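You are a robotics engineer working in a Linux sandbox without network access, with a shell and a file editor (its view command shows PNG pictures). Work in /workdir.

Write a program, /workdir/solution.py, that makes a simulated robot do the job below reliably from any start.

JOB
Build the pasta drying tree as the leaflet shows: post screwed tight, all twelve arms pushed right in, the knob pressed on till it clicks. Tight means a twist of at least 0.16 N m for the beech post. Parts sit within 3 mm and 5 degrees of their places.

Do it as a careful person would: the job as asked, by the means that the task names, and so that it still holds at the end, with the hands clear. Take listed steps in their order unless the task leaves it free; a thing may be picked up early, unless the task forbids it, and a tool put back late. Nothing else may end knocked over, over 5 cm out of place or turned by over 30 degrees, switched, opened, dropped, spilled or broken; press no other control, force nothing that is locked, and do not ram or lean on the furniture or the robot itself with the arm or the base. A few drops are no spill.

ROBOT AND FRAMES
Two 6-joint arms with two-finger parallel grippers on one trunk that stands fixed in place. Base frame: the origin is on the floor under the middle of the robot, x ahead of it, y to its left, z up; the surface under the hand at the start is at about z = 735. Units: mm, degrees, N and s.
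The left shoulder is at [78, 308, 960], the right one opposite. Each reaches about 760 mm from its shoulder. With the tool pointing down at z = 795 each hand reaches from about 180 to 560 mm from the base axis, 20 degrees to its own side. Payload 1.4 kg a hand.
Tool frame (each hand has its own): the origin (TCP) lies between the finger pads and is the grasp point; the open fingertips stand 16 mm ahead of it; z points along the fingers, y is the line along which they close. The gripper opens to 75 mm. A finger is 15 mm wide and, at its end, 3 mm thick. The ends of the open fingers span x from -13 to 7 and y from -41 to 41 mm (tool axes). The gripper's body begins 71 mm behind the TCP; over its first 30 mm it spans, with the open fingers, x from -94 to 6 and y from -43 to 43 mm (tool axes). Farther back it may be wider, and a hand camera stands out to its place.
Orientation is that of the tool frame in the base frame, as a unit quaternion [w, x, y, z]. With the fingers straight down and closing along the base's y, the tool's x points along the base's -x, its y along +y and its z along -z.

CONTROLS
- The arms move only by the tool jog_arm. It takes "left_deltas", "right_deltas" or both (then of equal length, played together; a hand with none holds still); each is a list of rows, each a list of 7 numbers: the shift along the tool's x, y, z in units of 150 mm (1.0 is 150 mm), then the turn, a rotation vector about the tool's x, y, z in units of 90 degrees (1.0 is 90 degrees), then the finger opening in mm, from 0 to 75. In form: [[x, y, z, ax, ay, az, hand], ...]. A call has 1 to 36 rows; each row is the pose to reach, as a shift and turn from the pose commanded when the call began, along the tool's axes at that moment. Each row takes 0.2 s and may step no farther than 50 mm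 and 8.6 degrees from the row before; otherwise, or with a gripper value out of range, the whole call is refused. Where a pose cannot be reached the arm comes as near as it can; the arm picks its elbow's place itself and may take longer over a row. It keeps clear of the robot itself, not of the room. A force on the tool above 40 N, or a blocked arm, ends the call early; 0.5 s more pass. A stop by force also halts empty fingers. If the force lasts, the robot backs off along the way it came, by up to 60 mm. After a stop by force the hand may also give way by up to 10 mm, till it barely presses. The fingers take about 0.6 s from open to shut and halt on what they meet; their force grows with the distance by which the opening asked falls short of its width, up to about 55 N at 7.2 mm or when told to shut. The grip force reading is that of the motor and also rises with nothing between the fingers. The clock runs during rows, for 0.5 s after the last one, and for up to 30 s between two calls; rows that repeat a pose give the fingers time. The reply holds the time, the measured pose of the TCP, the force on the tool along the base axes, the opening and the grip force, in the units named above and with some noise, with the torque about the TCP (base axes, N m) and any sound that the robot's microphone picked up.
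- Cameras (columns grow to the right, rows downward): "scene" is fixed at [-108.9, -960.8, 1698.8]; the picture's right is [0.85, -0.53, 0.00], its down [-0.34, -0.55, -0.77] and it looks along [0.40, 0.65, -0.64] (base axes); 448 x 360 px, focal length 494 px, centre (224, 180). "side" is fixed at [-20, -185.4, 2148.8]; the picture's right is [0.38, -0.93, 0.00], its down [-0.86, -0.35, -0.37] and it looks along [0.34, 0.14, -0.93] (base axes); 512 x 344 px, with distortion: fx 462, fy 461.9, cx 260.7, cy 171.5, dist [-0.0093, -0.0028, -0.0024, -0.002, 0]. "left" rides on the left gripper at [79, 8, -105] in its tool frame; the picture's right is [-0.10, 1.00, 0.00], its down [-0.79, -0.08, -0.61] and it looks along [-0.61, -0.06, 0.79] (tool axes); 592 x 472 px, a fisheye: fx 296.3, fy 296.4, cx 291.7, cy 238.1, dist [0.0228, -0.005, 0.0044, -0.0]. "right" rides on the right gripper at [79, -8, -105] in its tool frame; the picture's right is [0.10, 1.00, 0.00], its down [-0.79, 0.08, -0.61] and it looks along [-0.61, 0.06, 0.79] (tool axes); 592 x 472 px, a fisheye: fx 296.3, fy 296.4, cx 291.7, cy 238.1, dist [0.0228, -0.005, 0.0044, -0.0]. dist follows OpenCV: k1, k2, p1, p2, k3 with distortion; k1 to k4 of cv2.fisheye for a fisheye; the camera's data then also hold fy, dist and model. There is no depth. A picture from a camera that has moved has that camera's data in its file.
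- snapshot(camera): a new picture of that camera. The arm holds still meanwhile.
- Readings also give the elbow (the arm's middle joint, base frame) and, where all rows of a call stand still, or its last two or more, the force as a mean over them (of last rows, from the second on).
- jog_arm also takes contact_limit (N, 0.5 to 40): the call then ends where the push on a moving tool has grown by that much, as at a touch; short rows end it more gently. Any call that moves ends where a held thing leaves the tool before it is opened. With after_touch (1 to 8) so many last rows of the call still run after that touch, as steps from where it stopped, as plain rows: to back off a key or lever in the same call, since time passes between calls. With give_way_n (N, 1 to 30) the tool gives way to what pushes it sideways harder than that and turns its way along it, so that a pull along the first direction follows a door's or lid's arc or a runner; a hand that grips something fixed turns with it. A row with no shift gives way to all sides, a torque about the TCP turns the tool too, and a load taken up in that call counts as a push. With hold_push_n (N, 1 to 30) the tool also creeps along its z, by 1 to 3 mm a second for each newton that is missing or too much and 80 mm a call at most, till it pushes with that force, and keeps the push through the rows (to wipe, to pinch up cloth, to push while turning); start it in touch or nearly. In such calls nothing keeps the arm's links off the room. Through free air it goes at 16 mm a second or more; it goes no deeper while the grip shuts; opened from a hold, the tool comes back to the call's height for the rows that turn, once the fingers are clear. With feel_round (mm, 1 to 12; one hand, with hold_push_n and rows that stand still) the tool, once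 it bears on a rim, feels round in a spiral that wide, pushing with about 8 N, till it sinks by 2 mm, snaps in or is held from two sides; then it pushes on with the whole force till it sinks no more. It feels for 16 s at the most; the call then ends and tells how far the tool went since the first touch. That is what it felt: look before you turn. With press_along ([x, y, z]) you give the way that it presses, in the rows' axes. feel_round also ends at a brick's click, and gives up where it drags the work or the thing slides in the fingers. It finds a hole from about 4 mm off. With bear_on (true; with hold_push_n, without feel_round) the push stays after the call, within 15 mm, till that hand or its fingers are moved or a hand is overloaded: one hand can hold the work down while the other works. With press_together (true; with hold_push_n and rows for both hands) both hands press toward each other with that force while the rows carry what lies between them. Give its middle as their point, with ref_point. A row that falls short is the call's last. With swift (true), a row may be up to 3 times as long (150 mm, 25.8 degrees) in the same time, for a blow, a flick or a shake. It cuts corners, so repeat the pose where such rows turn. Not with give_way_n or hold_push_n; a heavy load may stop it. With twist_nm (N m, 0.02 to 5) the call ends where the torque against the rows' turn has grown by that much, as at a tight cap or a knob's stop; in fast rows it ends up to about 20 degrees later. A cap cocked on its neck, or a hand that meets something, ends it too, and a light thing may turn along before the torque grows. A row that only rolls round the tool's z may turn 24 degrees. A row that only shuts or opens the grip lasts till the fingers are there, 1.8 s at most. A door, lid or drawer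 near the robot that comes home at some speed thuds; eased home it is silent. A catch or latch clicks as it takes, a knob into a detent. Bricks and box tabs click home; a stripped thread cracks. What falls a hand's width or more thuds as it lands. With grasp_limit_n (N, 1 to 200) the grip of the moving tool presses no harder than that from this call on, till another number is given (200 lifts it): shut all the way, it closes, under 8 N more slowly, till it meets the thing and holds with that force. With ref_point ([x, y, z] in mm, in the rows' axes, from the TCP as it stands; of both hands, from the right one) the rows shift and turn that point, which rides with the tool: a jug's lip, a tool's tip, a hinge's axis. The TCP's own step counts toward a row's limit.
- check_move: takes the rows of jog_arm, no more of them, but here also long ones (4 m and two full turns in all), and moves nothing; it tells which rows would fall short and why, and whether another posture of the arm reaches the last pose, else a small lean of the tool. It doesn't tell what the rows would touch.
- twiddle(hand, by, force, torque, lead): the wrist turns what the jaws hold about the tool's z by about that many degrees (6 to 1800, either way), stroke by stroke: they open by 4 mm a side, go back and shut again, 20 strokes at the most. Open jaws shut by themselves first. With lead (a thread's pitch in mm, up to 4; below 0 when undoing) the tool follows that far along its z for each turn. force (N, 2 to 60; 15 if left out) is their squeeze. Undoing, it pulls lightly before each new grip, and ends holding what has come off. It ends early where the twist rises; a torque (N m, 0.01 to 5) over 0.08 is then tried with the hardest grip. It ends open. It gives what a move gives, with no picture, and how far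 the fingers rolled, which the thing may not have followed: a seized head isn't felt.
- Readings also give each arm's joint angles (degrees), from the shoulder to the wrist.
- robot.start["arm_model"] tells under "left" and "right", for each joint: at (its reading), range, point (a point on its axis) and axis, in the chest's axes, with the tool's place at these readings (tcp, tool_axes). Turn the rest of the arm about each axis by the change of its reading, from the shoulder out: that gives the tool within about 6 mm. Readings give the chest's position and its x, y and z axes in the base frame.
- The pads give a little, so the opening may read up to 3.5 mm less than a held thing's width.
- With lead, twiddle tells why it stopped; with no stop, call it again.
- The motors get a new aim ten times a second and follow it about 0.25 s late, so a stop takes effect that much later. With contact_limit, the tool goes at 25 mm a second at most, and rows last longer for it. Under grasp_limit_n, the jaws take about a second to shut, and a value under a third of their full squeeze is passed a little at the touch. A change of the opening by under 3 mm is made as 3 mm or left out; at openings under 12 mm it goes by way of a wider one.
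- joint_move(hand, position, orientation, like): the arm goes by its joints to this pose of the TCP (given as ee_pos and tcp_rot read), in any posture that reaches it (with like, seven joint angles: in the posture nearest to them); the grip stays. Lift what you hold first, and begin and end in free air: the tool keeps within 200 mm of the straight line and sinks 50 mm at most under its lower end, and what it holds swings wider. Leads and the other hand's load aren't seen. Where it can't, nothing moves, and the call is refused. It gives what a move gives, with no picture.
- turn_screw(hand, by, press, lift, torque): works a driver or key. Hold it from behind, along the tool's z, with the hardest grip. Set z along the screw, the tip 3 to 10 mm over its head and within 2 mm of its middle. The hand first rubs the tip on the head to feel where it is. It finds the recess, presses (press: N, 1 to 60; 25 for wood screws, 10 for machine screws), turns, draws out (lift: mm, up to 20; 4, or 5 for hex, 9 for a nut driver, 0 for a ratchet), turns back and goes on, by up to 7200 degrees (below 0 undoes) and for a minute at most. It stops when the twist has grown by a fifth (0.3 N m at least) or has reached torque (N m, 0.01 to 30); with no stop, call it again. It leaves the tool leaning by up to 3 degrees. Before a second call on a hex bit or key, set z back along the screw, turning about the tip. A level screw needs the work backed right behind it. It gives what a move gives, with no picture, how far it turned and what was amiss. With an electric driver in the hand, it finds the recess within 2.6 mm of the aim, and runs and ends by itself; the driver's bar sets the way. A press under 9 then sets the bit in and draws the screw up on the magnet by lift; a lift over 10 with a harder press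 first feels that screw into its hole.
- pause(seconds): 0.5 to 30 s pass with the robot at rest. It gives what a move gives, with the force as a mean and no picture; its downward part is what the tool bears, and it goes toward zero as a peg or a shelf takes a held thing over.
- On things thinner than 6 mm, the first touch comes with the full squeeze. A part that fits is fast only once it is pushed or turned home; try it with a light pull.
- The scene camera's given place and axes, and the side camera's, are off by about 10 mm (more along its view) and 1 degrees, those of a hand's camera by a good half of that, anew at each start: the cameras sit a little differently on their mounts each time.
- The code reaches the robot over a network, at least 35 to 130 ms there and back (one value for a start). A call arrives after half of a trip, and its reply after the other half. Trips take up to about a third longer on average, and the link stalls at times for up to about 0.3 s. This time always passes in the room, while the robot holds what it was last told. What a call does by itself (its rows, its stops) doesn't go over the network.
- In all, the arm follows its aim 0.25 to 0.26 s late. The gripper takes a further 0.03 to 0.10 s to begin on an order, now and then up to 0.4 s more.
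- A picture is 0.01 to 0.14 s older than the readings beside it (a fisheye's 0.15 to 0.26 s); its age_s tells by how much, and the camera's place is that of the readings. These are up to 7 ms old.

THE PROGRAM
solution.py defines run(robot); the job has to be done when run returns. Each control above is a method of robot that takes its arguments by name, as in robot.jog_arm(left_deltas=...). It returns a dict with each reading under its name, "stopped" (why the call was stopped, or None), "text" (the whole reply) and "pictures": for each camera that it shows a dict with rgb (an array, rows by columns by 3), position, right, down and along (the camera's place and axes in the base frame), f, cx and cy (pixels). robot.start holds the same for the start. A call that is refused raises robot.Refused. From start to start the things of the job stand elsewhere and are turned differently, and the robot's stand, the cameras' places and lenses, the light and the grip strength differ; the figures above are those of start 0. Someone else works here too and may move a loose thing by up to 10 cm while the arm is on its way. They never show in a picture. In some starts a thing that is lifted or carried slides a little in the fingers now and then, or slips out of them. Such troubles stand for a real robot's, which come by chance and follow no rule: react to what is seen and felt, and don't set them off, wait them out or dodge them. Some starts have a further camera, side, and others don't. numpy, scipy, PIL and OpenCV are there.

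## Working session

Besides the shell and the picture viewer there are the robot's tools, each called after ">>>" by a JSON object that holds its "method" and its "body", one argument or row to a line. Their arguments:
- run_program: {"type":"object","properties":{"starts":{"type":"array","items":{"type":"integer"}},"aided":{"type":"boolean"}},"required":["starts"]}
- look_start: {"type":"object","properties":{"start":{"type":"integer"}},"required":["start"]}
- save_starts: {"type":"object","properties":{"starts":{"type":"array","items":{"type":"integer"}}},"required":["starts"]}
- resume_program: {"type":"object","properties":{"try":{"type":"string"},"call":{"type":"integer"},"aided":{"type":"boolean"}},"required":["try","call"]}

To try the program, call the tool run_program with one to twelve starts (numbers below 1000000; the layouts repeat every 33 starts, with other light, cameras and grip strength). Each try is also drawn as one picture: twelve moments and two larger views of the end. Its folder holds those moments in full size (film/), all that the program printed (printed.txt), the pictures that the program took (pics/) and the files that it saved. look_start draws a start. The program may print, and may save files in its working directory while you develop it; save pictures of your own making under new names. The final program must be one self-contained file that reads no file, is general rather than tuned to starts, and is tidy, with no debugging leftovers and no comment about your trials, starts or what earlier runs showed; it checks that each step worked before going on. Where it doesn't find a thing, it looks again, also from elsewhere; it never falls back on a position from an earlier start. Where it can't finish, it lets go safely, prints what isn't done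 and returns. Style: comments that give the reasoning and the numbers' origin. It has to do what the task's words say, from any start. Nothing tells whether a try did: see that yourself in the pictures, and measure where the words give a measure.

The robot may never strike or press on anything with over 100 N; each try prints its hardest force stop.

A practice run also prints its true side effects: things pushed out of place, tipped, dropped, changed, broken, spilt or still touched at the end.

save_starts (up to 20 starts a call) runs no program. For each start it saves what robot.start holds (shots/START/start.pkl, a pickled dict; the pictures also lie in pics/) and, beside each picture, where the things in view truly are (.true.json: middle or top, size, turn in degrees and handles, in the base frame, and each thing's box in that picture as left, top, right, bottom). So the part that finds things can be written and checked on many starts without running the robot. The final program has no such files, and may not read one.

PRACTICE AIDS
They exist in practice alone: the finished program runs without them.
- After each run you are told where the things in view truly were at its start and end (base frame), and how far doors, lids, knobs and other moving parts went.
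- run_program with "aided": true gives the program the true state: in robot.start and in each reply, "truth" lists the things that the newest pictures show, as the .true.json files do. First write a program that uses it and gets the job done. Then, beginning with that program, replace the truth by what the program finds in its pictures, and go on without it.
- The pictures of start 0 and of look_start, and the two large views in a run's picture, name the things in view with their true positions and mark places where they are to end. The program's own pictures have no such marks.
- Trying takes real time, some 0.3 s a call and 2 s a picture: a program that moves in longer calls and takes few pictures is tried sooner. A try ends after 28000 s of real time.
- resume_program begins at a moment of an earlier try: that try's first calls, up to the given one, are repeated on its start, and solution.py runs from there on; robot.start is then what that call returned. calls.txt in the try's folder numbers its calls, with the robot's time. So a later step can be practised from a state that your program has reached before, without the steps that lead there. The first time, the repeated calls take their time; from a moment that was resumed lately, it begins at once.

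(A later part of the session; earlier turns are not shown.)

```bash
cd /workdir && cat go.py ex_push.py lg.sh hs.sh; ls runs/027_start115/*.bin; ls runs/022_start99/*.bin runs/022_start52/*lined* | tr '\n' ' '; sed -n 445,535p src/p2_vision.py
```

```text
def experiment(job):
    fails = 0
    while job.steps_left() and fails < 4:
        if not job.attempt(job.next_step):
            fails += 1; job.attempt(job.recover, job.survey)
    job.attempt(lambda: job.recover(giving_up=True))
def experiment(job):
    job.fitted = [job.add('dowel', DOWEL, width=12) for _ in range(12)]; job.retire(*job.fitted)
    job.checks, job.proud, job.shyness, job.leant = CHECKS, {}, 0.0, False
    job.finish()
#!/bin/bash
# lg.sh rundir from to [regex to exclude]
grep -E "^\[" /workdir/runs/$1/dbg.txt | awk -v a=$2 -v b=$3 '{ if (match($0,/^\[[0-9]+\]/)) n=substr($0,2,RLENGTH-2)+0; if (n>=a && n<=b) print }' | grep -vE "${4:-^XXX}" | sed -E 's/ +/ /g; s/\[ /[/g; s/ \]/]/g; s/array//g; s/dowel arm/d/g' | sed -E "s/\[?\('stop[^)]*\)\]?,?//g" | cut -c1-${W:-210}
#!/bin/bash
cd /workdir; ./hh.sh ${EXP:-h1.py} ${@:-$(seq 0 32)} > /tmp/all.txt 2>&1
python3 - <<'E'
import re,collections
D=collections.defaultdict(dict)
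for l in open('/tmp/all.txt'):
    m=re.match(r'\[(\d+)\] (WARN \w+|route short by) (\S+)(.*)',l)
    if m:
        k=m[2].split()[-1] if 'WARN' in m[2] else 'route'; v=float(m[3]); w=re.findall(r"'(\w+)'",m[4]); 
        if k not in D[int(m[1])] or v<D[int(m[1])][k][0]: D[int(m[1])][k]=(round(v),'/'.join(w[1:]))
    m=re.match(r'(\d+) (FAIL.*|robot s .*)',l)
    if m: D[int(m[1])][m[2][:4]]=m[2].replace('robot s ','').replace('Mishap','')[:130]
    if 'Error' in l: print(l)
for s in sorted(D):
    if len(D[s])>1: print(s,*[f'{k}{v}' if isinstance(v,tuple) else v for k,v in D[s].items()])
print('times',[int(D[s]['robo'].split()[0]) for s in sorted(D) if 'robo' in D[s]])
E
runs/027_start115/ck_129_fit_level0.bin
runs/027_start115/ck_12_erect_post0.bin
runs/027_start115/ck_144_lined0.bin
runs/027_start115/ck_162_fit_level1.bin
runs/027_start115/ck_176_lined1.bin
runs/027_start115/ck_193_fit_level2.bin
runs/027_start115/ck_207_lined2.bin
runs/027_start115/ck_225_fit_level3.bin
runs/027_start115/ck_240_lined3.bin
runs/027_start115/ck_254_fit_level4.bin
runs/027_start115/ck_268_lined4.bin
runs/027_start115/ck_290_fit_level5.bin
runs/027_start115/ck_304_lined5.bin
runs/027_start115/ck_317_check_arms6.bin
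runs/027_start115/ck_329_press_knob6.bin
runs/027_start115/ck_352_check_arms6.bin
runs/027_start115/ck_73_screw_post0.bin
runs/022_start52/ck_142_lined0.bin runs/022_start52/ck_179_lined1.bin runs/022_start52/ck_209_lined2.bin runs/022_start52/ck_243_lined3.bin runs/022_start52/ck_289_lined4.bin runs/022_start52/ck_309_lined4.bin runs/022_start52/ck_351_lined5.bin runs/022_start99/ck_113_lined0.bin runs/022_start99/ck_127_fit_level1.bin runs/022_start99/ck_12_erect_post0.bin runs/022_start99/ck_142_lined1.bin runs/022_start99/ck_160_fit_level2.bin runs/022_start99/ck_175_lined2.bin runs/022_start99/ck_189_fit_level3.bin runs/022_start99/ck_206_lined3.bin runs/022_start99/ck_222_fit_level4.bin runs/022_start99/ck_236_lined4.bin runs/022_start99/ck_254_fit_level5.bin runs/022_start99/ck_269_lined5.bin runs/022_start99/ck_285_press_knob6.bin runs/022_start99/ck_55_screw_post0.bin runs/022_start99/ck_99_fit_level0.bin             moved = uv[:, None] + np.swapaxes(J @ root @ draws.T, 1, 2)
            inner, outer = (view.share(view.soft, moved + k * normals[:, None], outline.colours)
                            for k in (-3, 3))
            best = draws[((inner - outer).mean(0) - 0.004 * dot(draws, draws)).argmax()]
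            scale *= 0.45
        return root @ best

    def match(self, view, thing):
        """Fits a thing's outline to a picture; None where too little of the thing is in view."""
        arm, camera = view.arm, view.camera()
        pose = arm.tool(view.q) @ thing.pose if thing.holder is arm else thing.world()
        centre, eye = place(pose), place(camera)
        if thing.solids and max(s.r for s in thing.solids) * view.focal[0] < 3.3 * norm(centre - eye):
            return None
        others = self.solids([thing], frames=True) if thing.solids else []
        if thing.holder is not arm:             # in a strong light the fingers do not look black
            balls = finger_balls(arm.width + 6)
            others += [Solid(None, at, at, r + 1) for at, r in zip(carry(arm.tool(view.q), balls[:, :3]), balls[:, 3])]
        S = self.influence(view, thing, centre)
        C = S @ self.P @ S.T + np.diag(PICTURE_SPREAD ** 2 + np.r_[[norm(centre - eye) / 1000] * 3, 0, 0, 0, 0] ** 2)
        bias = arm.error[BIAS][0] if thing.solids else 0
        change = np.zeros(7)
        for reach in (None, 4, 3, 2, 2):
            outline = thing.outline(nudged(pose, change), eye, others)
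            uv, normals = view.trace(camera, outline)
            shown = sample(view.clear, uv - (2 if thing.solids else -5) * normals) > 0.9
            if thing.solids:
                shown &= sample(view.clear, uv + normals) > 0.9
            if shown.sum() < 14:
                return None
            outline, uv, normals = Outline(*(v[shown] for v in outline)), uv[shown], normals[shown]
            if reach is None:
                change[:6] = self.search(view, camera, outline, centre, C[:6, :6])
                continue
            offsets, found = view.edges(uv, normals, outline.colours, reach)
            moves = self.pixel_moves(view, camera, outline.points, centre + change[:3])
            J = np.c_[np.einsum("ni,nij->nj", normals, moves), np.ones(len(uv))]
            wanted = offsets - bias + J[:, :6] @ change[:6]
            for tolerance in (reach / 2, reach / 4, reach / 4):
                weights = found / (1 + ((wanted - J @ change) / tolerance) ** 2)
                weights *= min(1, EDGE_COUNT / (found.sum() + 1)) / EDGE_SPREAD ** 2
                H = J.T @ (J * weights[:, None])
                damp = np.linalg.inv(np.eye(7) + H @ C)
                pull = damp @ J.T @ (weights * wanted)
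                change = C @ pull
        fits = found & (abs(wanted - J @ change) < 1)
        blended = (view.share(view.maps, uv + 2.5 * normals, outline.colours) > 0.4) & ~found
        blended &= view.share(view.maps, uv - 2.5 * normals, outline.colours) > 0.4
        share = fits.sum() / max(14, len(uv) - 0.7 * blended.sum())
        dbg_see(view, thing, uv, fits, share, change, pull @ change, wanted - J @ change)  #D
        K = self.P @ S.T
        return Fit(share * (fits.sum() >= 10), pull @ change > SURPRISE, change, K @ pull, self.P - K @ damp @ H @ K.T)

    def learn(self, fit):
        self.P = (fit.P + fit.P.T) / 2
        self.correct(fit.correction)

    def see(self, view, thing, doubt=True):
        """Learns from a thing's outline if half of it fits; returns the share that does, or None."""
        fit = self.match(view, thing)
        if fit and fit.surprising:
            # Rather than bend the arms' model to it, suppose that the thing has moved.
            if not (doubt and thing.solids and fit.share > 0.6):
                return 0.0
            self.loosen(thing, thing.freedom * (1 + norm(fit.twist[:3]) + norm(fit.twist[3:6])))
            return self.see(view, thing, doubt=False)
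        if fit and fit.share >= 0.5:
            self.learn(fit)
        return fit and fit.share

    def correct(self, change):
        for arm in self.arms:
            arm.error += change[arm.slot:arm.slot + ERRORS]
        for thing in self.things:
            if thing.pose is not None:
                thing.pose = nudged(thing.pose, change[thing.slot:thing.slot + 6])

    def see_fingers(self, view):
        """The open fingers show how the camera sits on its mount."""
        fingers = Thing("fingers", [])
        fingers.pose, fingers.holder = frame(), view.arm
        return self.see(view, fingers)


# ---------------------------------------------------------------- finding things

CELL = 3.0                                      # the maps from above cover what the arms can reach
GRID = np.stack(np.meshgrid(np.arange(120, 780, CELL), np.arange(-690, 690, CELL), [0.0],
                            indexing="ij"), -1)[:, :, 0]
```

```bash
cd /workdir && cat > st_ent2.py <<'E'
import sys,re,glob,numpy as np
np.set_printoptions(precision=1,suppress=True,linewidth=200)
seqs=[]
for f in sorted(glob.glob('runs/02[1-7]_*/dbg.txt')):
    L=open(f).read().split('\n'); lev=None; last={}; cur={}
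    for i,l in enumerate(L):
        m=re.match(r'\[(\d+)\] CHECKPOINT lined(\d)',l)
        if m:
            lev=int(m[2]); cur={a:dict(run=f[5:-8],n=int(m[1]),lev=lev,a=a,s=[]) for a in 'lr'}; seqs+=cur.values()
        m=re.match(r'\[(\d+)\] play (\w) rows.*lag \[(.*?)\] F \[(.*?)\]',l)
        if m: last[m[2]]=np.linalg.norm(np.array(m[3].split(),float)[:3])
        m=re.match(r'\[(\d+)\] tip (\w)\w+ \[(.*?)\] (6|11|16|felt)$',l)
        if m and cur: cur[m[2]]['s'].append((m[4],-float(m[3].split()[2]),last[m[2]]))
seqs=[s for s in seqs if s['s']]
st=[s for s in seqs if all(k!='felt' for k,_,_ in s['s'])]
for k in ('6','11','16'):
    h=np.array([d-l/3 for s in st for kk,d,l in s['s'] if kk==k]); print('straight',k,len(h),np.sort(h)[:8],np.median(h))
for s in seqs:
    if s not in st: print(s['run'],s['n'],'L',s['lev'],s['a'],' '.join(f"{k}:{d:.0f}/{l:.0f}({d-l/3:.0f})" for k,d,l in s['s']))
E
python3 st_ent2.py
```

```text
straight 6 256 [-0.8 -0.7 -0.4 -0.4 -0.3 -0.2 -0.2 -0.1] 2.4764197235047467
straight 11 256 [0.6 0.7 2.5 3.9 4.3 5.3 5.3 5.5] 9.168512027780555
straight 16 256 [ 5.6  8.1  8.6  9.2  9.5 10.2 10.6 10.8] 14.128750364533271
021_start21 242 L 3 l 6:4/2(4) 11:7/6(5) 16:8/14(3) felt:13/11(9) 11:12/10(9) 16:14/11(10)
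021_start21 242 L 3 r 6:-0/6(-2) felt:4/3(3) 11:6/8(3) 16:8/15(2)
021_start21 287 L 3 l 6:1/4(-0) 11:2/13(-2) felt:14/4(13) 11:13/3(12) 16:15/2(14)
021_start21 322 L 4 l 6:2/6(-0) 11:3/13(-1) felt:15/4(13) 11:14/4(13) 16:14/3(13)
021_start24 200 L 2 l 6:0/6(-2) felt:5/3(4) 11:8/4(7) 16:17/3(16)
021_start25 293 L 5 l 6:1/4(-0) 11:6/9(3) 16:6/19(-1) felt:16/9(13) 11:15/4(14) 16:15/5(14)
021_start29 207 L 1 r 6:2/4(1) 11:4/11(-0) felt:14/4(13) 11:13/4(11) 16:15/6(13)
021_start31 220 L 3 r 6:0/6(-2) felt:5/2(4) 11:10/2(10) 16:16/2(15)
021_start38 220 L 3 l 6:0/5(-1) felt:2/5(1) 11:8/8(5) 16:15/9(12)
021_start40 161 L 0 l 6:1/5(-1) 11:2/15(-3) felt:7/11(3) 11:12/9(8) 16:18/7(16)
021_start40 161 L 0 r 6:-0/6(-2) felt:3/4(2) 11:8/6(6) 16:16/7(13)
021_start40 207 L 1 r 6:0/7(-2) felt:6/2(6) 11:11/4(9) 16:16/4(15)
021_start47 272 L 3 r 6:1/5(-1) felt:6/1(6) 11:9/2(8) 16:16/2(16)
021_start47 320 L 4 r 6:0/7(-2) felt:7/1(7) 11:12/1(11) 16:16/2(15)
021_start47 368 L 5 r 6:-0/8(-3) felt:6/2(5) 11:13/1(12) 16:16/2(15)
021_start65 154 L 0 r 6:1/5(-1) felt:5/2(4) 11:8/3(8) 16:17/2(16)
021_start65 188 L 1 l 6:1/6(-1) felt:6/2(5) 11:10/2(10) 16:17/1(16)
021_start65 223 L 2 l 6:1/5(-1) felt:5/2(4) 11:10/1(10) 16:16/2(15)
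022_start29 181 L 1 r 6:1/5(-1) felt:2/4(1) 11:8/7(6) 16:15/9(12)
022_start37 245 L 4 l 6:1/5(-1) felt:1/6(-1)
022_start39 206 L 2 l 6:2/4(0) 11:3/12(-1) felt:15/2(15) 11:14/4(12) 16:14/3(13)
022_start42 121 L 0 r 6:0/6(-2) felt:4/3(3) 11:8/6(7) 16:17/6(15)
022_start44 152 L 0 r 6:2/5(1) 11:3/13(-1) felt:4/12(-0) 11:4/19(-3)
022_start44 173 L 0 r 6:2/5(1) 11:4/12(-0) felt:14/5(12) 11:13/4(11) 16:14/6(12)
022_start44 217 L 1 r 6:1/6(-1) 11:3/14(-2) felt:13/5(11) 11:13/3(12) 16:17/3(16)
022_start44 263 L 2 l 6:-0/7(-3) felt:1/8(-1) 11:2/16(-4)
022_start44 327 L 3 l 6:0/5(-1) felt:5/2(4) 11:11/1(11) 16:15/2(15)
022_start44 376 L 4 l 6:1/7(-2) felt:7/2(6) 11:10/1(10) 16:16/2(15)
022_start44 425 L 5 l 6:-1/6(-3) felt:-0/6(-2)
022_start44 443 L 5 l 6:0/5(-2) felt:3/4(1) 11:11/3(9) 16:17/2(16)
022_start46 326 L 5 l 6:-1/7(-4) felt:-1/7(-3)
022_start46 326 L 5 r 6:1/6(-1) felt:5/2(4) 11:11/2(11) 16:17/1(16)
022_start48 183 L 2 l 6:1/5(-1) felt:6/2(6) 11:9/3(8) 16:16/3(15)
022_start52 142 L 0 l 6:2/4(0) 11:3/12(-1) felt:15/2(14) 11:13/2(13) 16:15/2(14)
022_start52 289 L 4 l 6:2/4(1) 11:6/10(2) 16:4/22(-3) felt:5/24(-3) 11:5/30(-5) 16:10/36(-3)
022_start52 351 L 5 r 6:1/4(-1) felt:6/1(5) 11:8/3(7) 16:16/2(16)
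022_start59 139 L 0 l 6:0/5(-1) felt:1/6(-1)
022_start59 318 L 3 l 6:1/4(-0) felt:5/1(4) 11:11/1(10) 16:15/2(15)
022_start61 288 L 4 l 6:-2/7(-4) felt:-2/8(-5)
022_start61 304 L 4 l 6:-3/9(-6) felt:-2/10(-6)
022_start61 321 L 4 l 6:-4/13(-8) felt:-3/13(-7)
022_start61 394 L 5 l 6:-2/9(-5) felt:1/8(-2)
022_start61 394 L 5 r 6:1/3(-1) felt:5/1(4) 11:11/2(10) 16:16/2(15)
022_start99 269 L 5 l 6:2/6(-0) 11:7/10(4) 16:7/20(0) felt:16/10(13) 11:16/4(15) 16:17/3(16)
027_start115 268 L 4 r 6:1/6(-1) 11:6/12(2) 16:8/22(0) felt:17/13(13) 11:16/10(12) 16:16/10(13)
```

```bash
cd /workdir && cat > /tmp/ed.py <<'E'
from sub import sub
sub(6, '''    def advance(self, arms, depth, aside, pace=3):''', '''    def headway(self, arm):
        """The depth less what has only yielded: a blocked tip reads a third of its hand's lag too deep."""
        return self.depth(arm) - norm(place(arm.tool(arm.told) - arm.tool())) / 3

    def advance(self, arms, depth, aside, pace=3):''')
sub(6, '''            for reached, depth in ((1, 11), (4, 16)):
                self.advance([arm for arm in arms if self.depth(arm) > reached], depth, AGAINST_SAG / 2)
            for arm in arms:                    # by what yields, a blocked one reads up to 7 mm deep
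                self.held(arm)[0].fast = self.depth(arm) > 10
''', '''            for reached, depth in ((-1, 11), (0.5, 16)):
                self.advance([arm for arm in arms if self.headway(arm) > reached], depth, AGAINST_SAG / 2)
            for arm in arms:                    # on the hole's chamfer it makes up to 3 mm
                self.held(arm)[0].fast = self.headway(arm) > 5
''')
sub(6, '''        """Pushes both arms against the ends of their holes; False, and drawn back, if they do not end there.
''', '''        """Pushes both arms against the ends of their holes, circling where one has wedged.
''')
sub(6, '''                return True
            self.play(self.feel(seats, 6, 3))
        for arm in self.arms:
            self.held(arm)[0].fast = False
        self.glide({arm: self.aim(arm, -40) for arm in self.arms})
        self.loosen(self.tree, flat(6, 3))
        return False
''', '''                return
            self.play(self.feel(seats, 6, 3))
        raise Mishap("an arm does not go right in")
''')
sub(6, '''    def press_home(self):''', '''    def start_dowels(self):
        """Gets both dowels into their holes; one that misses is looked at and aimed anew."""
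        outside = [arm for arm in self.arms if not self.held(arm)[0].fast]
        for again in range(5):
            if again:
                self.loosen(self.tree, flat(2, 1.5))
                self.inspect(outside)
            if outside and (self.line_up(outside) or again):
                checkpoint(self, f"lined{self.level}")  #D
                # From the third time on the aim is set aside, lest one error repeat itself.
                self.enter(outside, AGAINST_SAG + 1.3 * (again > 1) * heading(90 * again)[:2])
            outside = [arm for arm in outside if not self.held(arm)[0].fast]
            if not outside:
                return
        self.passing, = self.held(self.random.choice(outside))  # a fresh grasp tells best how it sits
        raise Mishap("an arm does not find its hole")

    def press_home(self):''')
s=open('src/p6_arms.py').read()
a=s.index('''        for again in range(5):
            outside = [arm for arm in self.arms if not dowels''')
b=s.index('''        for arm in self.arms:
            self.let_go(arm, np.ones(6))''')
s=s[:a]+'''        self.start_dowels()
        self.press_home()
        if self.level + 1 < len(HOLE_Z):
            self.turn_tree()
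            self.press_home()
'''+s[b:]
open('src/p6_arms.py','w').write(s)
sub(6, '''        """Frees the hands from the foot and what is lost; what they still carry they keep, if it is needed."""
        for arm in self.arms:
            for thing in self.held(arm):
                now, thing.fast = thing.world(), thing is self.foot
                if arm.width''', '''        """Frees the hands from what is fast or lost; what they still carry they keep, if it is needed.

        An arm that is in its hole stays there: pulled out, it may wedge and take the tree along.
        """
        for arm in self.arms:
            for thing in self.held(arm):
                now = thing.world()
                if arm.width''')
sub(6, "[0] < 12:   # out of its hole, or else up", "[0] < 12:   # off the post, or else up")
E
python3 /tmp/ed.py 2>&1 || PYTHONPATH=$PYTHONPATH:. python3 /tmp/ed.py; grep -n "freedom" src/p2_vision.py | head; grep -n "\.fast" src/*.py | cut -c1-150
cat > ex_drag.py <<'E'
def experiment(job):
    L, R = job.arms
    job.enter(job.arms, AGAINST_SAG)
    job.let_go(R, np.ones(6)); job.withdraw(R)
    for off, tilt in (((3, 0), 0), ((-6, 0), 0), ((0, 8), 0))[1:2]:
        before = L.tool()
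        job.glide({L: job.aim(L, -45, off)})
        dbg('PULLED', off, 'lag', gap(L.tool(), L.tool(L.told)), L.force)
        P, pose = job.P.copy(), job.tree.pose
        _, (fit,) = job.look(L, job.tree)
        dbg('FIT', fit, job.depth(L))
        job.look(R, job.tree)
        job.glide({L: before})
        job.look(R, job.tree)
    job.attempt(job.recover, job.survey)
    job.attempt(job.next_step)
    job.look(R, job.tree)
E
python3 build.py exp=ex_drag.py ck=runs/027_start115/ck_304_lined5.bin
```

```text
138:        self.freedom = np.ones(6)               # how it moves when it is disturbed
381:        thing.freedom = np.asarray(spread) / max(spread)
509:            self.loosen(thing, thing.freedom * (1 + norm(fit.twist[:3]) + norm(fit.twist[3:6])))
src/p2_vision.py:137:        self.fast = False                       # whether it stays where it is when it is let go
src/p4_job.py:76:        return [t for t in self.scene() if t.name == thing.name and t is not thing and not t.fast
src/p4_job.py:101:            self.check(arm, self.tree if self.tree and thing.fast else thing, "is not where it was")
src/p5_post.py:37:        self.foot.fast = True
src/p5_post.py:151:        dowel.fast = self.adopt(dowel, list(filter(is_new, holes)), views, [1.5, 1.5, 1, 2, 2, 2])
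src/p5_post.py:152:        if dowel.fast or self.adopt(dowel, guess_dowel(views, known), views, [4, 4, 4, 3, 3, 3]) and is_new(dowel.pose):
src/p6_arms.py:25:        loose = [d for d in self.dowels if d.pose is not None and not d.holder and not d.fast]
src/p6_arms.py:32:                   if d.fast and d.pose is not None and not d.holder and norm(self.tip(arm, d)) < 25]
src/p6_arms.py:70:                alone = [arm for arm, (d, pose, _) in picks.items() if not d.fast and arm.side * middle(pose)[1] < 80]
src/p6_arms.py:75:                self.lift([arm for arm, pick in picks.items() if not pick[0].fast])
src/p6_arms.py:145:            self.bear(self.seats([arm for arm in self.arms if self.held(arm)[0].fast], HOLE_DEPTH), [0, 3])
src/p6_arms.py:160:                self.held(arm)[0].fast = self.headway(arm) > 5
src/p6_arms.py:161:            arms = [arm for arm in arms if not self.held(arm)[0].fast]
src/p6_arms.py:167:        outside = [arm for arm in self.arms if not self.held(arm)[0].fast]
src/p6_arms.py:176:            outside = [arm for arm in outside if not self.held(arm)[0].fast]
src/p6_arms.py:404:                elif thing.fast:
runs/027_start115/ck_304_lined5.bin 304
```

>>> {"method": "resume_program", "body": {
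  "try": "027_start115",
  "call": 304,
  "aided": true
}}

```text
start 115: the program ran to its end; ended at 581 s after 52 calls; force stops 0; side effects: none; picture: runs/029_start115/film.png
truly, at the start (base frame, mm): marble foot middle [476.0, -109.0, 752.0], turned 7.0 degrees; dowel arm middle [529.0, 294.0, 757.0], turned -23.0 degrees; dowel arm middle [514.0, 259.0, 757.0], turned -23.0 degrees; dowel arm middle [499.0, 224.0, 757.0], turned -23.0 degrees; dowel arm middle [485.0, 189.0, 757.0], turned -23.0 degrees; dowel arm middle [470.0, 154.0, 757.0], turned -23.0 degrees; dowel arm middle [456.0, 119.0, 757.0], turned -23.0 degrees; dowel arm middle [398.0, -345.0, 757.0], turned -10.0 degrees; dowel arm middle [391.0, -382.0, 757.0], turned -10.0 degrees; dowel arm middle [385.0, -420.0, 757.0], turned -10.0 degrees; dowel arm middle [379.0, -457.0, 757.0], turned -10.0 degrees; dowel arm middle [373.0, -495.0, 757.0], turned -10.0 degrees; dowel arm middle [366.0, -532.0, 757.0], turned -10.0 degrees; beech post middle [337.0, 103.0, 767.0], turned -5.0 degrees; red top knob middle [465.0, -245.0, 751.0], turned 109.0 degrees; arm holder middle [382.0, -438.0, 746.0], turned -100.0 degrees
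truly, at the end (base frame, mm): marble foot middle [371.0, -66.0, 752.0], turned 66.0 degrees; dowel arm middle [348.0, 10.0, 977.0], turned -73.0 degrees; dowel arm middle [392.0, 10.0, 952.0], turned -105.0 degrees; dowel arm middle [427.0, -10.0, 928.0], turned -135.0 degrees; dowel arm middle [448.0, -45.0, 904.0], turned -165.0 degrees; dowel arm middle [449.0, -83.0, 880.0], turned 168.0 degrees; dowel arm middle [431.0, -118.0, 856.0], turned 139.0 degrees; dowel arm middle [314.0, -11.0, 856.0], turned -44.0 degrees; dowel arm middle [294.0, -47.0, 880.0], turned -14.0 degrees; dowel arm middle [295.0, -89.0, 904.0], turned 17.0 degrees; dowel arm middle [316.0, -124.0, 928.0], turned 46.0 degrees; dowel arm middle [354.0, -143.0, 952.0], turned 78.0 degrees; dowel arm middle [394.0, -142.0, 977.0], turned 107.0 degrees; beech post middle [371.0, -66.0, 884.0], turned -43.0 degrees; red top knob middle [518.0, -278.0, 757.0], turned 163.0 degrees; post holder middle [285.0, 125.0, 746.0], turned -113.0 degrees
```

```bash
cd /workdir; cat runs/029_start115/printed.txt; W=190 ./lg.sh 029_start115 304 400 "see . (rack|knob)|tip |viewpoint" | head -150
```

```text
[305] play l rows=3 t=510.4 at [328.5 61.7 984.6] lag [0.8 -0.5 -0.1 -0. -0.2 0.6] F [-1. 2.4 -1.2] w 10.7 
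[305] play r rows=3 t=510.4 at [402.7 -195.1 992.7] lag [-1.3 0.2 -1.3 0.1 0. -0.1] F [2.6 0.2 0.6] w 10.6 
[306] play l rows=2 t=511.4 at [328.7 58.8 983.8] lag [1.6 -1.6 0.6 -0.2 -0.2 0.5] F [-0.7 1.4 0.3] w 10.7 
[306] play r rows=2 t=511.4 at [399.8 -191.5 988.2] lag [0.2 -0.2 0.3 -0. -0.2 -0.3] F [-1. -0.1 -1.4] w 10.6 
[307] play l rows=2 t=512.4 at [330.1 56.6 983.9] lag [1.4 -1.3 1.1 -0.4 -0.2 0.4] F [-1.2 2.7 -0.9] w 10.7 
[307] play r rows=2 t=512.4 at [401.3 -190.9 989.8] lag [-0.2 -0.2 0.3 0.1 -0.3 -0.2] F [0.6 -0.9 -1.9] w 10.6 
[308] play l rows=2 t=513.4 at [329.8 56.1 984.2] lag [1.4 -0.6 1.5 -0.5 -0.3 0.2] F [-0.2 1. -1.7] w 10.7 
[308] crept
[309] play l rows=6 t=515.2 at [333.1 53.9 983.4] lag [1. -7.3 2.6 -1.6 -0.4 -0.5] F [-3. 5. -1.1] w 10.7 
[309] play r rows=6 t=515.2 at [399.2 -183.9 988.9] lag [-1.3 2.4 1.2 0.4 -0.1 0.2] F [-0.1 -1.2 -0.4] w 10.6 
[310] play r rows=5 t=516.8 at [397.8 -177.4 989.5] lag [-2.3 3.3 0.4 0.7 -0. 0.2] F [-0.3 -1.4 -1.2] w 10.6 
[311] play r rows=5 t=518.4 at [395.5 -170.9 989.2] lag [-2.4 2.4 -0. 0.7 0.5 0.2] F [2.3 -0.9 0.7] w 10.6 
[312] play r rows=2 t=519.4 at [395.9 -169.2 989.2] lag [-3.6 4.9 -0.1 1.5 0.5 1.1] F [-2.4 -0.9 -1.7] w 10.6 
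[313] play l rows=23 t=524.6 at [330.9 52.7 981.5] lag [0.9 -6.4 5.9 -1.7 -0.6 -0.8] F [0. 1.5 -3.8] w 10.7 
[313] entered
[314] play l rows=4 t=526.0 at [326.4 68.2 980.8] lag [0.8 -0.6 1.8 0.1 -0.1 -0.1] F [-0.3 -0.9 -0.8] w 10.7 
[315] play r rows=10 t=528.8 at [378.9 -209.8 1029.4] lag [-1.6 1.5 1.4 0.3 -0.2 0.1] F [1.4 1.1 -0.3] w 28.5 
[316] play l rows=5 t=530.4 at [315.9 94.7 987.] lag [-0.5 0.7 0.3 0.5 0.3 -0.2] F [0.6 -2.4 1.3] w 10.7 
[316] PULLED (-6, 0) lag [-0.53 0.68 0.34 0.46 0.32 -0.15] [0.6 -2.4 1.3]
[317] TRUTH marbl[371,-66,752,66,0] dowel[328,66,985,-74,35] dowel[392,10,952,-105,23] dowel[427,-10,928,-135,23] dowel[448,-45,904,-165,23] dowel[449,-83,880,168,23] dowel[431,-119,856,139,
[317] see l tree n=100 share=0.96 m=1 res=0.25 [-0.27 0.59 -0.75 0.12 0.05 -0.01 0.01] off [-0.9 1.3 -1.1]
[317] FIT 0.96 -43.74
[318] see r tree n=145 share=0.91 m=2 res=0.20 [1.19 -1.54 -0.5 -0.18 -0.11 -0.07 0.08] off [0.3 -0.2 -0.9]
[319] play l rows=5 t=532.3 at [324.5 70.3 977.8] lag [2. -2.2 3.2 -0.3 -0.3 0.5] F [-0.5 2. -0.7] w 10.7 
[320] TRUTH marbl[371,-66,752,66,0] dowel[336,42,975,-75,35] dowel[392,10,952,-105,23] dowel[427,-10,928,-135,23] dowel[448,-45,904,-165,23] dowel[449,-83,880,168,23] dowel[431,-119,856,139,
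[320] see r tree n=145 share=0.93 m=1 res=0.20 [0.16 -0.16 0.14 -0.03 -0.02 -0. 0.07] off [-0.5 0.8 -0.2]
[321] play l rows=12 t=535.5 at [253.9 446.8 1039.1] lag [-1.2 -2.7 -0.1 -0.2 0.1 0.6] F [-1.9 -1.3 -2.1] w 10.7 
[322] play r rows=13 t=538.7 at [267.2 -421.6 1039.5] lag [-2.9 -0.1 0.6 0.2 0.7 -0.5] F [-2.3 2.3 -2.3] w 28.5 
[323] play r rows=1 t=539.5 at [267.8 -422.2 1039.5] lag [-3.6 0.5 0.6 0.2 0.7 -0.4] F [-1.2 2.1 -0.9] w 28.5 
[324] play l rows=5 t=541.3 at [278.7 321.9 1050.2] lag [-0.3 0.8 0.7 0.1 0.1 0.3] F [-1.8 0. -1.5] w 10.7 
[324] play r rows=5 t=541.3 at [289.2 -317.7 1050.3] lag [-7.4 -0.4 0.9 0.1 1.1 0.6] F [0.6 0.7 -1.4] w 75.0 
[325] TRUTH marbl[371,-66,752,66,0] dowel[305,320,1037,3,22] dowel[392,10,952,-105,23] dowel[427,-10,928,-135,23] dowel[448,-45,904,-165,23] dowel[449,-83,880,168,23] dowel[431,-119,856,139,
[326] see r fingers n=70 share=1.00 m=1 res=0.08 [-0.11 0.1 -0.05 -0.01 0.03 0.01 0.02] 
[327] play l rows=9 t=544.0 at [431. 242.2 1044.8] lag [3.3 -1. 0.8 0.1 -0.3 0.1] F [-2.4 0.6 -0.5] w 10.7 
[327] play r rows=9 t=544.0 at [438.5 -242.4 1034.5] lag [-0.2 1.2 -1.1 -0.3 -0.2 -0.2] F [-2.6 -1.6 -2.9] w 75.0 
[328] TRUTH marbl[371,-66,752,66,0] dowel[447,258,1031,61,27] dowel[392,10,952,-105,23] dowel[427,-10,928,-135,23] dowel[448,-45,904,-165,23] dowel[449,-83,880,168,23] dowel[431,-119,856,139
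[329] see r fingers n=69 share=1.00 m=1 res=0.11 [0.06 0.15 0.03 0.02 0. -0. -0.04] 
[330] play l rows=10 t=546.9 at [339.9 139. 1041.6] lag [-0. -1.9 1. -0.2 -0.2 -0.4] F [1.1 -0.2 1.1] w 10.7 
[330] play r rows=10 t=546.9 at [345.6 -154.2 1036.2] lag [-0.6 1.2 -0.1 0.4 -0.1 0.5] F [3.6 1. 1.9] w 75.0 
[331] TRUTH marbl[371,-66,752,66,0] dowel[364,121,1033,-31,10] dowel[392,10,952,-105,23] dowel[427,-10,928,-135,23] dowel[448,-45,904,-165,23] dowel[449,-83,880,168,23] dowel[431,-119,856,13
[332] see r fingers n=70 share=0.99 m=0 res=0.08 [-0.1 0.04 -0.03 0. 0. 0.01 0.01] 
[333] play l rows=10 t=549.9 at [405.6 363.1 1043.4] lag [0.8 -0.9 -1.1 -0.2 0.2 -0.3] F [3.5 1. 2.] w 10.7 
[333] play r rows=10 t=549.9 at [411.4 -355.7 1033.3] lag [-2.6 -0.7 -0.8 0.3 0.1 0.6] F [0.3 1.3 -0.6] w 75.0 
[334] TRUTH marbl[371,-66,752,66,0] dowel[418,341,1028,-70,27] dowel[392,10,952,-105,23] dowel[427,-10,928,-135,23] dowel[448,-45,904,-165,23] dowel[449,-83,880,168,23] dowel[431,-119,856,13
[335] see r fingers n=70 share=1.00 m=0 res=0.14 [-0.08 -0.01 -0.08 -0.01 -0.01 0.02 -0.01] 
[335] foot 0.85 [369. -66. 0.]
[335] see l tree n=92 share=0.92 m=7 res=0.22 [1.07 1.1 -2.91 0.48 -0.33 0.52 0.01] off [-0.3 1. -3.3]
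[335] see r tree n=135 share=0.82 m=2 res=0.25 [-1.98 1.47 0.25 0.04 0.22 0.2 0.02] off [-3. 0.1 -0.3]
[335] see l tree n=159 share=0.90 m=1 res=0.23 [1.72 0.54 0.02 -0. -0.15 -0.53 0.04] off [-0.5 0.1 -0.4]
[335] see r tree n=77 share=0.88 m=4 res=0.17 [1.79 -0.18 -0.26 0.18 -0.08 -0.1 0.03] off [0.1 -0.8 -0.7]
[335] see l tree n=43 share=0.93 m=3 res=0.12 [-3.35 0.91 -1.7 0.19 0.16 -0.29 -0.04] off [-3.9 -0.3 -2.3]
[335] see r tree n=55 share=0.91 m=6 res=0.14 [1.15 2.05 0.1 0.13 0.24 -0.07 -0.01] off [0.5 0.8 -0.5]
[335] review [('tree', ([0.92, 0.82, 0.9 , 0.88, 0.93, 0.91]))]
[335] see r dowel n=38 share=0.56 m=1 res=0.15 [-0.73 -0.21 -1.81 1.7 0.53 0.01 -0.04] off [-1.7 2.2 -0.7]
[335] see r dowel n=26 share=1.00 m=1 res=0.08 [0.63 -1.95 0.65 0.21 -0.06 0.19 0.09] off [-0.8 0.4 -0.2]
[335] see l dowel n=33 share=0.94 m=0 res=0.05 [-0.36 -0.5 0.77 -0.11 -0.08 0.07 0.01] off [-1.2 -0. 0.6]
[335] see r dowel n=56 share=0.90 m=2 res=0.12 [-0.16 -0.39 0.56 0.19 0.44 -0.01 0.1] off [-1.1 -0. 0.1]
[335] see r dowel n=55 share=0.88 m=6 res=0.22 [2.17 -0.16 -1.17 0.07 -0.12 -0.36 -0.11] off [0.8 -0.1 -1.1]
[335] review [('knob', ([0.91, 0.93, 0.97, 0.92])), ('dowel', ([0.56, 1. , 0.94, 0.9 , 0.88]))]
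[335] CHECKPOINT fit_level5
[336] play r rows=7 t=558.3 at [376.2 -206.4 1021.9] lag [0.5 2.1 1.5 0.6 -0.7 0.4] F [2.9 -0.7 2.1] w 29.6 
[337] see r tree n=152 share=0.89 m=2 res=0.25 [-0.34 1.35 0.09 0.06 -0.13 0.2 -0.03] off [-1.3 1. -0.6]
[337] see r dowel n=61 share=0.79 m=1 res=0.14 [-0.88 0.45 0.5 -0.28 -0.09 -0.11 0.02] off [-1.3 0.5 0.1]
[338] play r rows=8 t=560.6 at [396.1 -168.6 981.7] lag [0.9 0.8 -0.2 0.1 0.3 -0.2] F [-0.6 0.1 1.6] w 29.6 
[339] play r rows=2 t=561.8 at [397.4 -168.3 981.5] lag [-0.4 0.5 0. -0. 0.2 0.1] F [-2.5 0. 0.4] w 10.9 {'grasp_limit_n': 200} 
[340] play l rows=8 t=564.0 at [321.1 96.2 977.7] lag [-1.5 -0.7 2. -0.3 -0.3 0.3] F [1.3 -1. 0.6] w 10.7 
[341] TRUTH marbl[371,-66,752,66,0] dowel[332,67,974,-75,35] dowel[392,10,952,-105,23] dowel[427,-10,928,-135,23] dowel[448,-45,904,-165,23] dowel[449,-83,880,168,23] dowel[431,-119,856,139,
[341] see l tree n=107 share=0.93 m=3 res=0.21 [2.32 1.5 0.06 0.09 -0.06 0.07 0.04] off [1.5 1.3 -0.7]
[341] see l dowel n=51 share=0.89 m=15 res=0.14 [-1.11 -0.21 1.65 -0.94 -0.33 -0.86 0.09] held off [-1.1 3.1 -0.3]
[342] play l rows=5 t=565.8 at [326.6 63.6 984.5] lag [-0.2 -0.5 -0.3 0.3 -0. 0.3] F [-0.7 2.3 -1.6] w 10.7 
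[343] TRUTH marbl[371,-66,752,66,0] dowel[339,36,981,-73,35] dowel[392,10,952,-105,23] dowel[427,-10,928,-135,23] dowel[448,-45,904,-165,23] dowel[449,-83,880,168,23] dowel[431,-119,856,139,
[343] see l tree n=101 share=0.90 m=0 res=0.17 [-0.7 0.18 -0.47 0.04 0.09 -0.01 -0.01] off [-0.9 0.1 -1.2]
[343] CHECKPOINT lined5
[344] play r rows=2 t=567.0 at [398. -167.1 983.3] lag [-3.5 5.1 1.5 0.8 0.4 1.1] F [-1. -1.5 -1.4] w 10.9 
[345] play l rows=3 t=568.2 at [329.2 59.2 985.] lag [-0.7 -0.4 -0.8 0.3 -0.1 -0.] F [-0.4 1.3 -1.1] w 10.7 
[346] play l rows=2 t=569.2 at [329. 57.1 984.] lag [-0.2 -1. -0.4 0. -0.2 -0.] F [-0.6 2.9 -1.5] w 10.7 
[347] play l rows=2 t=570.2 at [329.6 56.4 984.5] lag [0. -1.9 -0.5 -0.1 -0.2 -0.] F [0.1 -1.1 0.6] w 10.7 
[347] crept
[348] play l rows=6 t=572.0 at [333.1 47.6 983.2] lag [-0.4 -3.5 0.7 -0.6 -0.3 -0.] F [-1.4 1.2 -0.6] w 10.7 
[349] play l rows=4 t=573.4 at [333.3 42.5 983.1] lag [0.6 -4.8 1.2 -0.9 0.1 -0.5] F [-0.3 2.8 -1.] w 10.7 
[350] play l rows=4 t=574.8 at [335.4 36.2 983.6] lag [1. -4.5 1.3 -1.1 -0.1 -0.4] F [-0.6 2.8 -1.7] w 10.7 
[350] entered
[351] play l rows=5 t=576.4 at [334.4 33.6 984.8] lag [8.1 -35. 20.3 -9. -2.8 -4.2] F [-2.9 11.8 -1.] w 10.7 
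[351] play r rows=5 t=576.4 at [397.4 -164.4 984.5] lag [-13.5 23. 5. 5.8 2.2 5.4] F [2.9 -9.8 -3.6] w 10.9 
[351] pressed [18.24 21.25]
[352] play l rows=3 t=577.6 at [335.3 35.6 982.8] lag [2.9 -8.9 4.2 -2.3 -0.6 -1.1] F [-1.2 1.8 2.6] w 10.7 
[352] play r rows=3 t=577.6 at [397.5 -166.7 984.5] lag [-3. 4.7 0.3 1.4 0.5 1.2] F [-1.3 -3.7 -1.5] w 10.9 
[353] play l rows=9 t=580.2 at [298.9 57. 1022.9] lag [-0.7 0.2 1.8 0.2 -0.1 0.4] F [1.4 0.1 -1.1] w 28.6 
[353] play r rows=9 t=580.2 at [378. -201.2 1028.6] lag [-2.5 -0.2 -0.3 0. -0.1 0.2] F [0. 0.8 -0.2] w 28.8 
[354] TRUTH marbl[371,-66,752,66,0] dowel[348,10,977,-73,35] dowel[392,10,952,-105,23] dowel[427,-10,928,-135,23] dowel[448,-45,904,-165,23] dowel[449,-83,880,168,23] dowel[431,-118,856,139,
[354] see l tree n=135 share=0.92 m=1 res=0.18 [0.4 -0.41 0.11 -0.08 0.04 -0. 0.09] off [0.1 -0.2 -0.6]
[354] see l dowel n=62 share=0.93 m=1 res=0.12 [0.23 1.14 0.34 -0.19 -0.08 0.01 0.09] off [0.4 1.3 -1.7]
[354] left in [0.9173553719008265, 0.9281961471103327] [0.18 -0.53 -17.17]
[355] see r tree n=145 share=0.92 m=3 res=0.21 [0.5 -2.28 -0.4 -0.15 0.04 -0.12 0.04] off [0.2 -2. -1.2]
[355] see r dowel n=62 share=0.85 m=1 res=0.14 [0.67 -0.62 0.43 -0. -0.01 -0.31 0.08] off [-0.6 -1.1 -0.5]
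[355] left in [0.9209516500383729, 0.8464566929133859] [0. 0.44 -17.31]
[355] level done [371.05 -67.91 758.14] 46.52
[356] see r tree n=141 share=0.92 m=0 res=0.19 [0.15 -0.18 -0.02 -0.04 0. -0.01 0.05] off [-0.1 -1.3 -0.9]
```

```bash
cd /workdir && cat > ex_drag.py <<'E'
def experiment(job):
    L, R = job.arms
    job.enter(job.arms, AGAINST_SAG)
    job.start_dowels()
    job.let_go(R, np.ones(6)); job.withdraw(R)
    before = L.tool()
    for depth in (-15, -45):
        job.glide({L: job.aim(L, depth, (-6, 0))})
        dbg('PULLED', depth, 'lag', gap(L.tool(), L.tool(L.told)), L.force)
        view = job.picture(L)
        fit = job.match(view, job.tree)
        dbg('FIT', fit and (fit.share, fit.surprising, fit.twist), job.depth(L))
    job.glide({L: before})
    job.look(R, job.tree)
    job.attempt(job.recover, job.survey)
    job.attempt(job.next_step)
    job.look(R, job.tree)
E
python3 build.py exp=ex_drag.py ck=runs/027_start115/ck_304_lined5.bin
```

```text
runs/027_start115/ck_304_lined5.bin 304
```

>>> {"method": "resume_program", "body": {
  "try": "027_start115",
  "call": 304,
  "aided": true
}}

```text
start 115: the program ran to its end; ended at 631 s after 84 calls; force stops 0; side effects: none; picture: runs/030_start115/film.png
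truly, at the start (base frame, mm): marble foot middle [476.0, -109.0, 752.0], turned 7.0 degrees; dowel arm middle [529.0, 294.0, 757.0], turned -23.0 degrees; dowel arm middle [514.0, 259.0, 757.0], turned -23.0 degrees; dowel arm middle [499.0, 224.0, 757.0], turned -23.0 degrees; dowel arm middle [485.0, 189.0, 757.0], turned -23.0 degrees; dowel arm middle [470.0, 154.0, 757.0], turned -23.0 degrees; dowel arm middle [456.0, 119.0, 757.0], turned -23.0 degrees; dowel arm middle [398.0, -345.0, 757.0], turned -10.0 degrees; dowel arm middle [391.0, -382.0, 757.0], turned -10.0 degrees; dowel arm middle [385.0, -420.0, 757.0], turned -10.0 degrees; dowel arm middle [379.0, -457.0, 757.0], turned -10.0 degrees; dowel arm middle [373.0, -495.0, 757.0], turned -10.0 degrees; dowel arm middle [366.0, -532.0, 757.0], turned -10.0 degrees; beech post middle [337.0, 103.0, 767.0], turned -5.0 degrees; red top knob middle [465.0, -245.0, 751.0], turned 109.0 degrees; arm holder middle [382.0, -438.0, 746.0], turned -100.0 degrees
truly, at the end (base frame, mm): marble foot middle [371.0, -66.0, 752.0], turned 66.0 degrees; dowel arm middle [348.0, 10.0, 977.0], turned -73.0 degrees; dowel arm middle [392.0, 11.0, 952.0], turned -105.0 degrees; dowel arm middle [427.0, -10.0, 928.0], turned -135.0 degrees; dowel arm middle [448.0, -44.0, 904.0], turned -164.0 degrees; dowel arm middle [449.0, -82.0, 880.0], turned 168.0 degrees; dowel arm middle [431.0, -118.0, 856.0], turned 139.0 degrees; dowel arm middle [314.0, -11.0, 856.0], turned -44.0 degrees; dowel arm middle [294.0, -48.0, 880.0], turned -13.0 degrees; dowel arm middle [295.0, -90.0, 904.0], turned 17.0 degrees; dowel arm middle [317.0, -124.0, 928.0], turned 46.0 degrees; dowel arm middle [353.0, -143.0, 952.0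], turned 77.0 degrees; dowel arm middle [393.0, -142.0, 976.0], turned 106.0 degrees; beech post middle [371.0, -66.0, 884.0], turned -43.0 degrees; red top knob middle [518.0, -278.0, 757.0], turned 163.0 degrees; post holder middle [285.0, 125.0, 746.0], turned -113.0 degrees
```

```bash
cd /workdir; R=$(ls runs | tail -1); cat runs/$R/printed.txt; W=200 ./lg.sh $R 304 420 "see . (rack|knob|fingers|tree|dowel)|tip |viewpoint|play . rows=[0-9]* t=[0-9.]* at \[[^]]*\] lag \[ *-?[0-4]\.[0-9]* +-?[0-4]\." | sed -E 's/dowel\[[0-9]+,-?[0-9]+,(952|928|904|880|856)[^]]*\] //g' | head -70
```

```text
[310] crept
[311] play l rows=7 t=517.7 at [332.1 53.2 983.] lag [1.1 -7.9 3.1 -1.7 -0.2 -1.] F [-1.8 2.7 -1.] w 10.7 
[315] play l rows=23 t=527.0 at [329.1 52.7 982.6] lag [3.3 -7.4 5.4 -1.9 -0.8 -0.2] F [-0.5 3.3 -1.8] w 10.7 
[315] entered
[318] TRUTH marbl[371,-66,752,66,0] dowel[332,67,976,-74,35] dowel[
[320] TRUTH marbl[371,-66,752,66,0] dowel[340,38,979,-74,35] dowel[
[320] CHECKPOINT lined5
[328] crept
[329] play l rows=6 t=541.6 at [332.5 51.1 985.1] lag [-0.3 -5. 1.8 -1.1 -0.1 -0.3] F [-1. 2.9 -2.6] w 10.7 
[330] play l rows=5 t=543.2 at [333.2 44.2 984.] lag [0.5 -6.7 1.6 -1.4 -0.2 -0.7] F [-1.7 2. -0.7] w 10.7 
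[331] play l rows=4 t=544.6 at [335.7 38.5 982.9] lag [0.3 -7.5 2.5 -1.4 -0.2 -1.] F [-1.3 2.7 -2.7] w 10.7 
[331] entered
[333] PULLED -15 lag [0.34 0.21 -1.15 0.36 0.34 -0.32] [1.7 -1.6 0.3]
[334] TRUTH marbl[371,-66,752,66,0] dowel[336,38,984,-72,34] dowel[
[334] FIT (0.9371884346959123, False, ([0.49, 0.68, -0.19, 0.07, -0.01, 0.06, 0.01])) -14.59
[335] PULLED -45 lag [-0.96 1.34 -0.15 0.39 0.46 -0.33] [1.6 -1.6 0.5]
[336] TRUTH marbl[371,-66,752,66,0] dowel[329,65,983,-72,34] dowel[
[336] FIT (0.9471585244267199, False, ([1.32, 0.6 , -0.15, 0.08, -0.09, 0.11, 0.01])) -43.22
[337] play l rows=7 t=552.9 at [334.1 46.8 980.8] lag [1.6 -8.6 2.1 -1.8 0. -0.7] F [-3.4 6.3 1.4] w 10.9 
[338] TRUTH marbl[372,-66,755,66,2] dowel[347,20,976,-71,35] dowel[395,4,956,-105,21] dowel[431,-15,931,-135,21] dowel[451,-50,906,-165,21] dowel[451,-87,881,168,21] dowel[3
[344] TRUTH marbl[371,-66,752,66,0] dowel[353,54,755,-79,156] dowel
[354] foot 0.84 [369. -66. 0.]
[354] review [('tree', ([0.93, 0.88, 0.85, 0.85, 0.95, 0.91]))]
[354] review [('knob', ([0.91, 0.95, 0.85, 0.91, 0.87])), ('dowel', ([0.33, 0. , 0.22, 0.])), ('dowel', ([0.83, 0.92, 0.94, 0.94, 0.92]))]
[354] review [('dowel', ([0.4, 0. , 0. , 0.]))]
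[354] stray 0.73 [351. 51. 0.] -78
[354] review [('dowel', ([0.95, 0.87, 0.96]))]
[354] CHECKPOINT fit_level5
[355] play r rows=11 t=588.3 at [269.1 -424.1 1040.4] lag [-5. 2.4 -0.3 0.4 0.9 -0.5] F [1. 0. 0.9] w 75.0 
[361] TRUTH marbl[371,-66,752,66,0] dowel[353,53,799,-79,157] dowel
[365] TRUTH marbl[371,-66,752,66,0] dowel[274,451,1021,33,148] dowe
[370] TRUTH marbl[371,-66,752,66,0] dowel[331,65,974,-74,124] dowel
[372] TRUTH marbl[371,-66,752,66,0] dowel[341,37,984,-73,123] dowel
[372] CHECKPOINT lined5
[379] crept
[382] play l rows=4 t=625.5 at [334.3 33.5 987.3] lag [2.5 -5.8 3.4 -1.4 -0.2 -0.2] F [-0.9 3.1 -2.7] w 10.6 
[382] entered
[383] play l rows=5 t=627.1 at [333.7 30.1 988.5] lag [7.5 -34.9 21.1 -8.7 -2.5 -4.] F [0.8 6.9 -1.1] w 10.6 
[383] play r rows=5 t=627.1 at [397.8 -164.9 985.1] lag [-12.7 22.3 3.6 5.5 2. 5.3] F [5.7 -5.1 -0.2] w 10.9 
[383] pressed [17.7 22.2]
[384] play l rows=3 t=628.3 at [333.6 31.5 987.1] lag [3.8 -8.7 4.1 -2.2 -0.6 -0.6] F [0.7 0.5 1.1] w 10.6 
[386] TRUTH marbl[371,-66,752,66,0] dowel[348,10,977,-73,124] dowel
[386] left in [0.904, 0.9515260323159784] [0.06 -0.29 -16.65]
[387] left in [0.8673091178650852, 0.7708333333333334] [-0.09 0.37 -17.05]
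[387] level done [371.45 -67.35 758.63] 46.45
```

```bash
cd /workdir && cat > ex_inj.py <<'E'
def experiment(job):
    for k, v in dict(fitted=[], checks=CHECKS, proud={}, shyness=0.0, leant=False).items():
        if not hasattr(job, k): setattr(job, k, v)
    count = {}
    real = Job.press_home
    def press(self):
        n = count[self.level] = count.get(self.level, 0) + 1
        if n == 1 and self.level in (0, 3, 5):
            raise Mishap("injected before the press")
        real(self)
        if n == 2 and self.level in (1, 4) or n == 1 and self.level == 2:
            raise Mishap("injected after the press")
    Job.press_home = press
    fails = 0
    while job.steps_left() and fails < 10 and job.checks:
        if not job.attempt(job.next_step):
            fails += 1; job.attempt(job.recover, job.survey)
    job.look(job.arms[0], job.tree)
E
python3 build.py exp=ex_inj.py ck=runs/027_start115/ck_129_fit_level0.bin
```

```text
runs/027_start115/ck_129_fit_level0.bin 129
```

>>> {"method": "resume_program", "body": {
  "try": "027_start115",
  "call": 129,
  "aided": true
}}

```text
start 115: the program ran to its end; ended at 782 s after 362 calls; force stops 0; side effects: none; picture: runs/031_start115/film.png
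truly, at the start (base frame, mm): marble foot middle [476.0, -109.0, 752.0], turned 7.0 degrees; dowel arm middle [529.0, 294.0, 757.0], turned -23.0 degrees; dowel arm middle [514.0, 259.0, 757.0], turned -23.0 degrees; dowel arm middle [499.0, 224.0, 757.0], turned -23.0 degrees; dowel arm middle [485.0, 189.0, 757.0], turned -23.0 degrees; dowel arm middle [470.0, 154.0, 757.0], turned -23.0 degrees; dowel arm middle [456.0, 119.0, 757.0], turned -23.0 degrees; dowel arm middle [398.0, -345.0, 757.0], turned -10.0 degrees; dowel arm middle [391.0, -382.0, 757.0], turned -10.0 degrees; dowel arm middle [385.0, -420.0, 757.0], turned -10.0 degrees; dowel arm middle [379.0, -457.0, 757.0], turned -10.0 degrees; dowel arm middle [373.0, -495.0, 757.0], turned -10.0 degrees; dowel arm middle [366.0, -532.0, 757.0], turned -10.0 degrees; beech post middle [337.0, 103.0, 767.0], turned -5.0 degrees; red top knob middle [465.0, -245.0, 751.0], turned 109.0 degrees; arm holder middle [382.0, -438.0, 746.0], turned -100.0 degrees
truly, at the end (base frame, mm): marble foot middle [367.0, -61.0, 752.0], turned 66.0 degrees; dowel arm middle [347.0, 16.0, 977.0], turned -75.0 degrees; dowel arm middle [388.0, 16.0, 952.0], turned -106.0 degrees; dowel arm middle [423.0, -4.0, 928.0], turned -135.0 degrees; dowel arm middle [444.0, -40.0, 904.0], turned -165.0 degrees; dowel arm middle [445.0, -80.0, 880.0], turned 166.0 degrees; dowel arm middle [427.0, -114.0, 856.0], turned 139.0 degrees; dowel arm middle [311.0, -5.0, 856.0], turned -45.0 degrees; dowel arm middle [290.0, -41.0, 880.0], turned -15.0 degrees; dowel arm middle [290.0, -82.0, 904.0], turned 15.0 degrees; dowel arm middle [348.0, -138.0, 953.0], turned 76.0 degrees; dowel arm middle [311.0, -117.0, 928.0],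 turned 45.0 degrees; dowel arm middle [388.0, -137.0, 977.0], turned 105.0 degrees; beech post middle [367.0, -61.0, 884.0], turned -44.0 degrees; red top knob middle [518.0, -278.0, 757.0], turned 163.0 degrees; arm holder middle [382.0, -440.0, 746.0], turned -100.0 degrees
Trouble: injected before the press.
Trouble: injected after the press.
Trouble: injected after the press.
Trouble: injected before the press.
Trouble: injected after the press.
Trouble: injected before the press.
```

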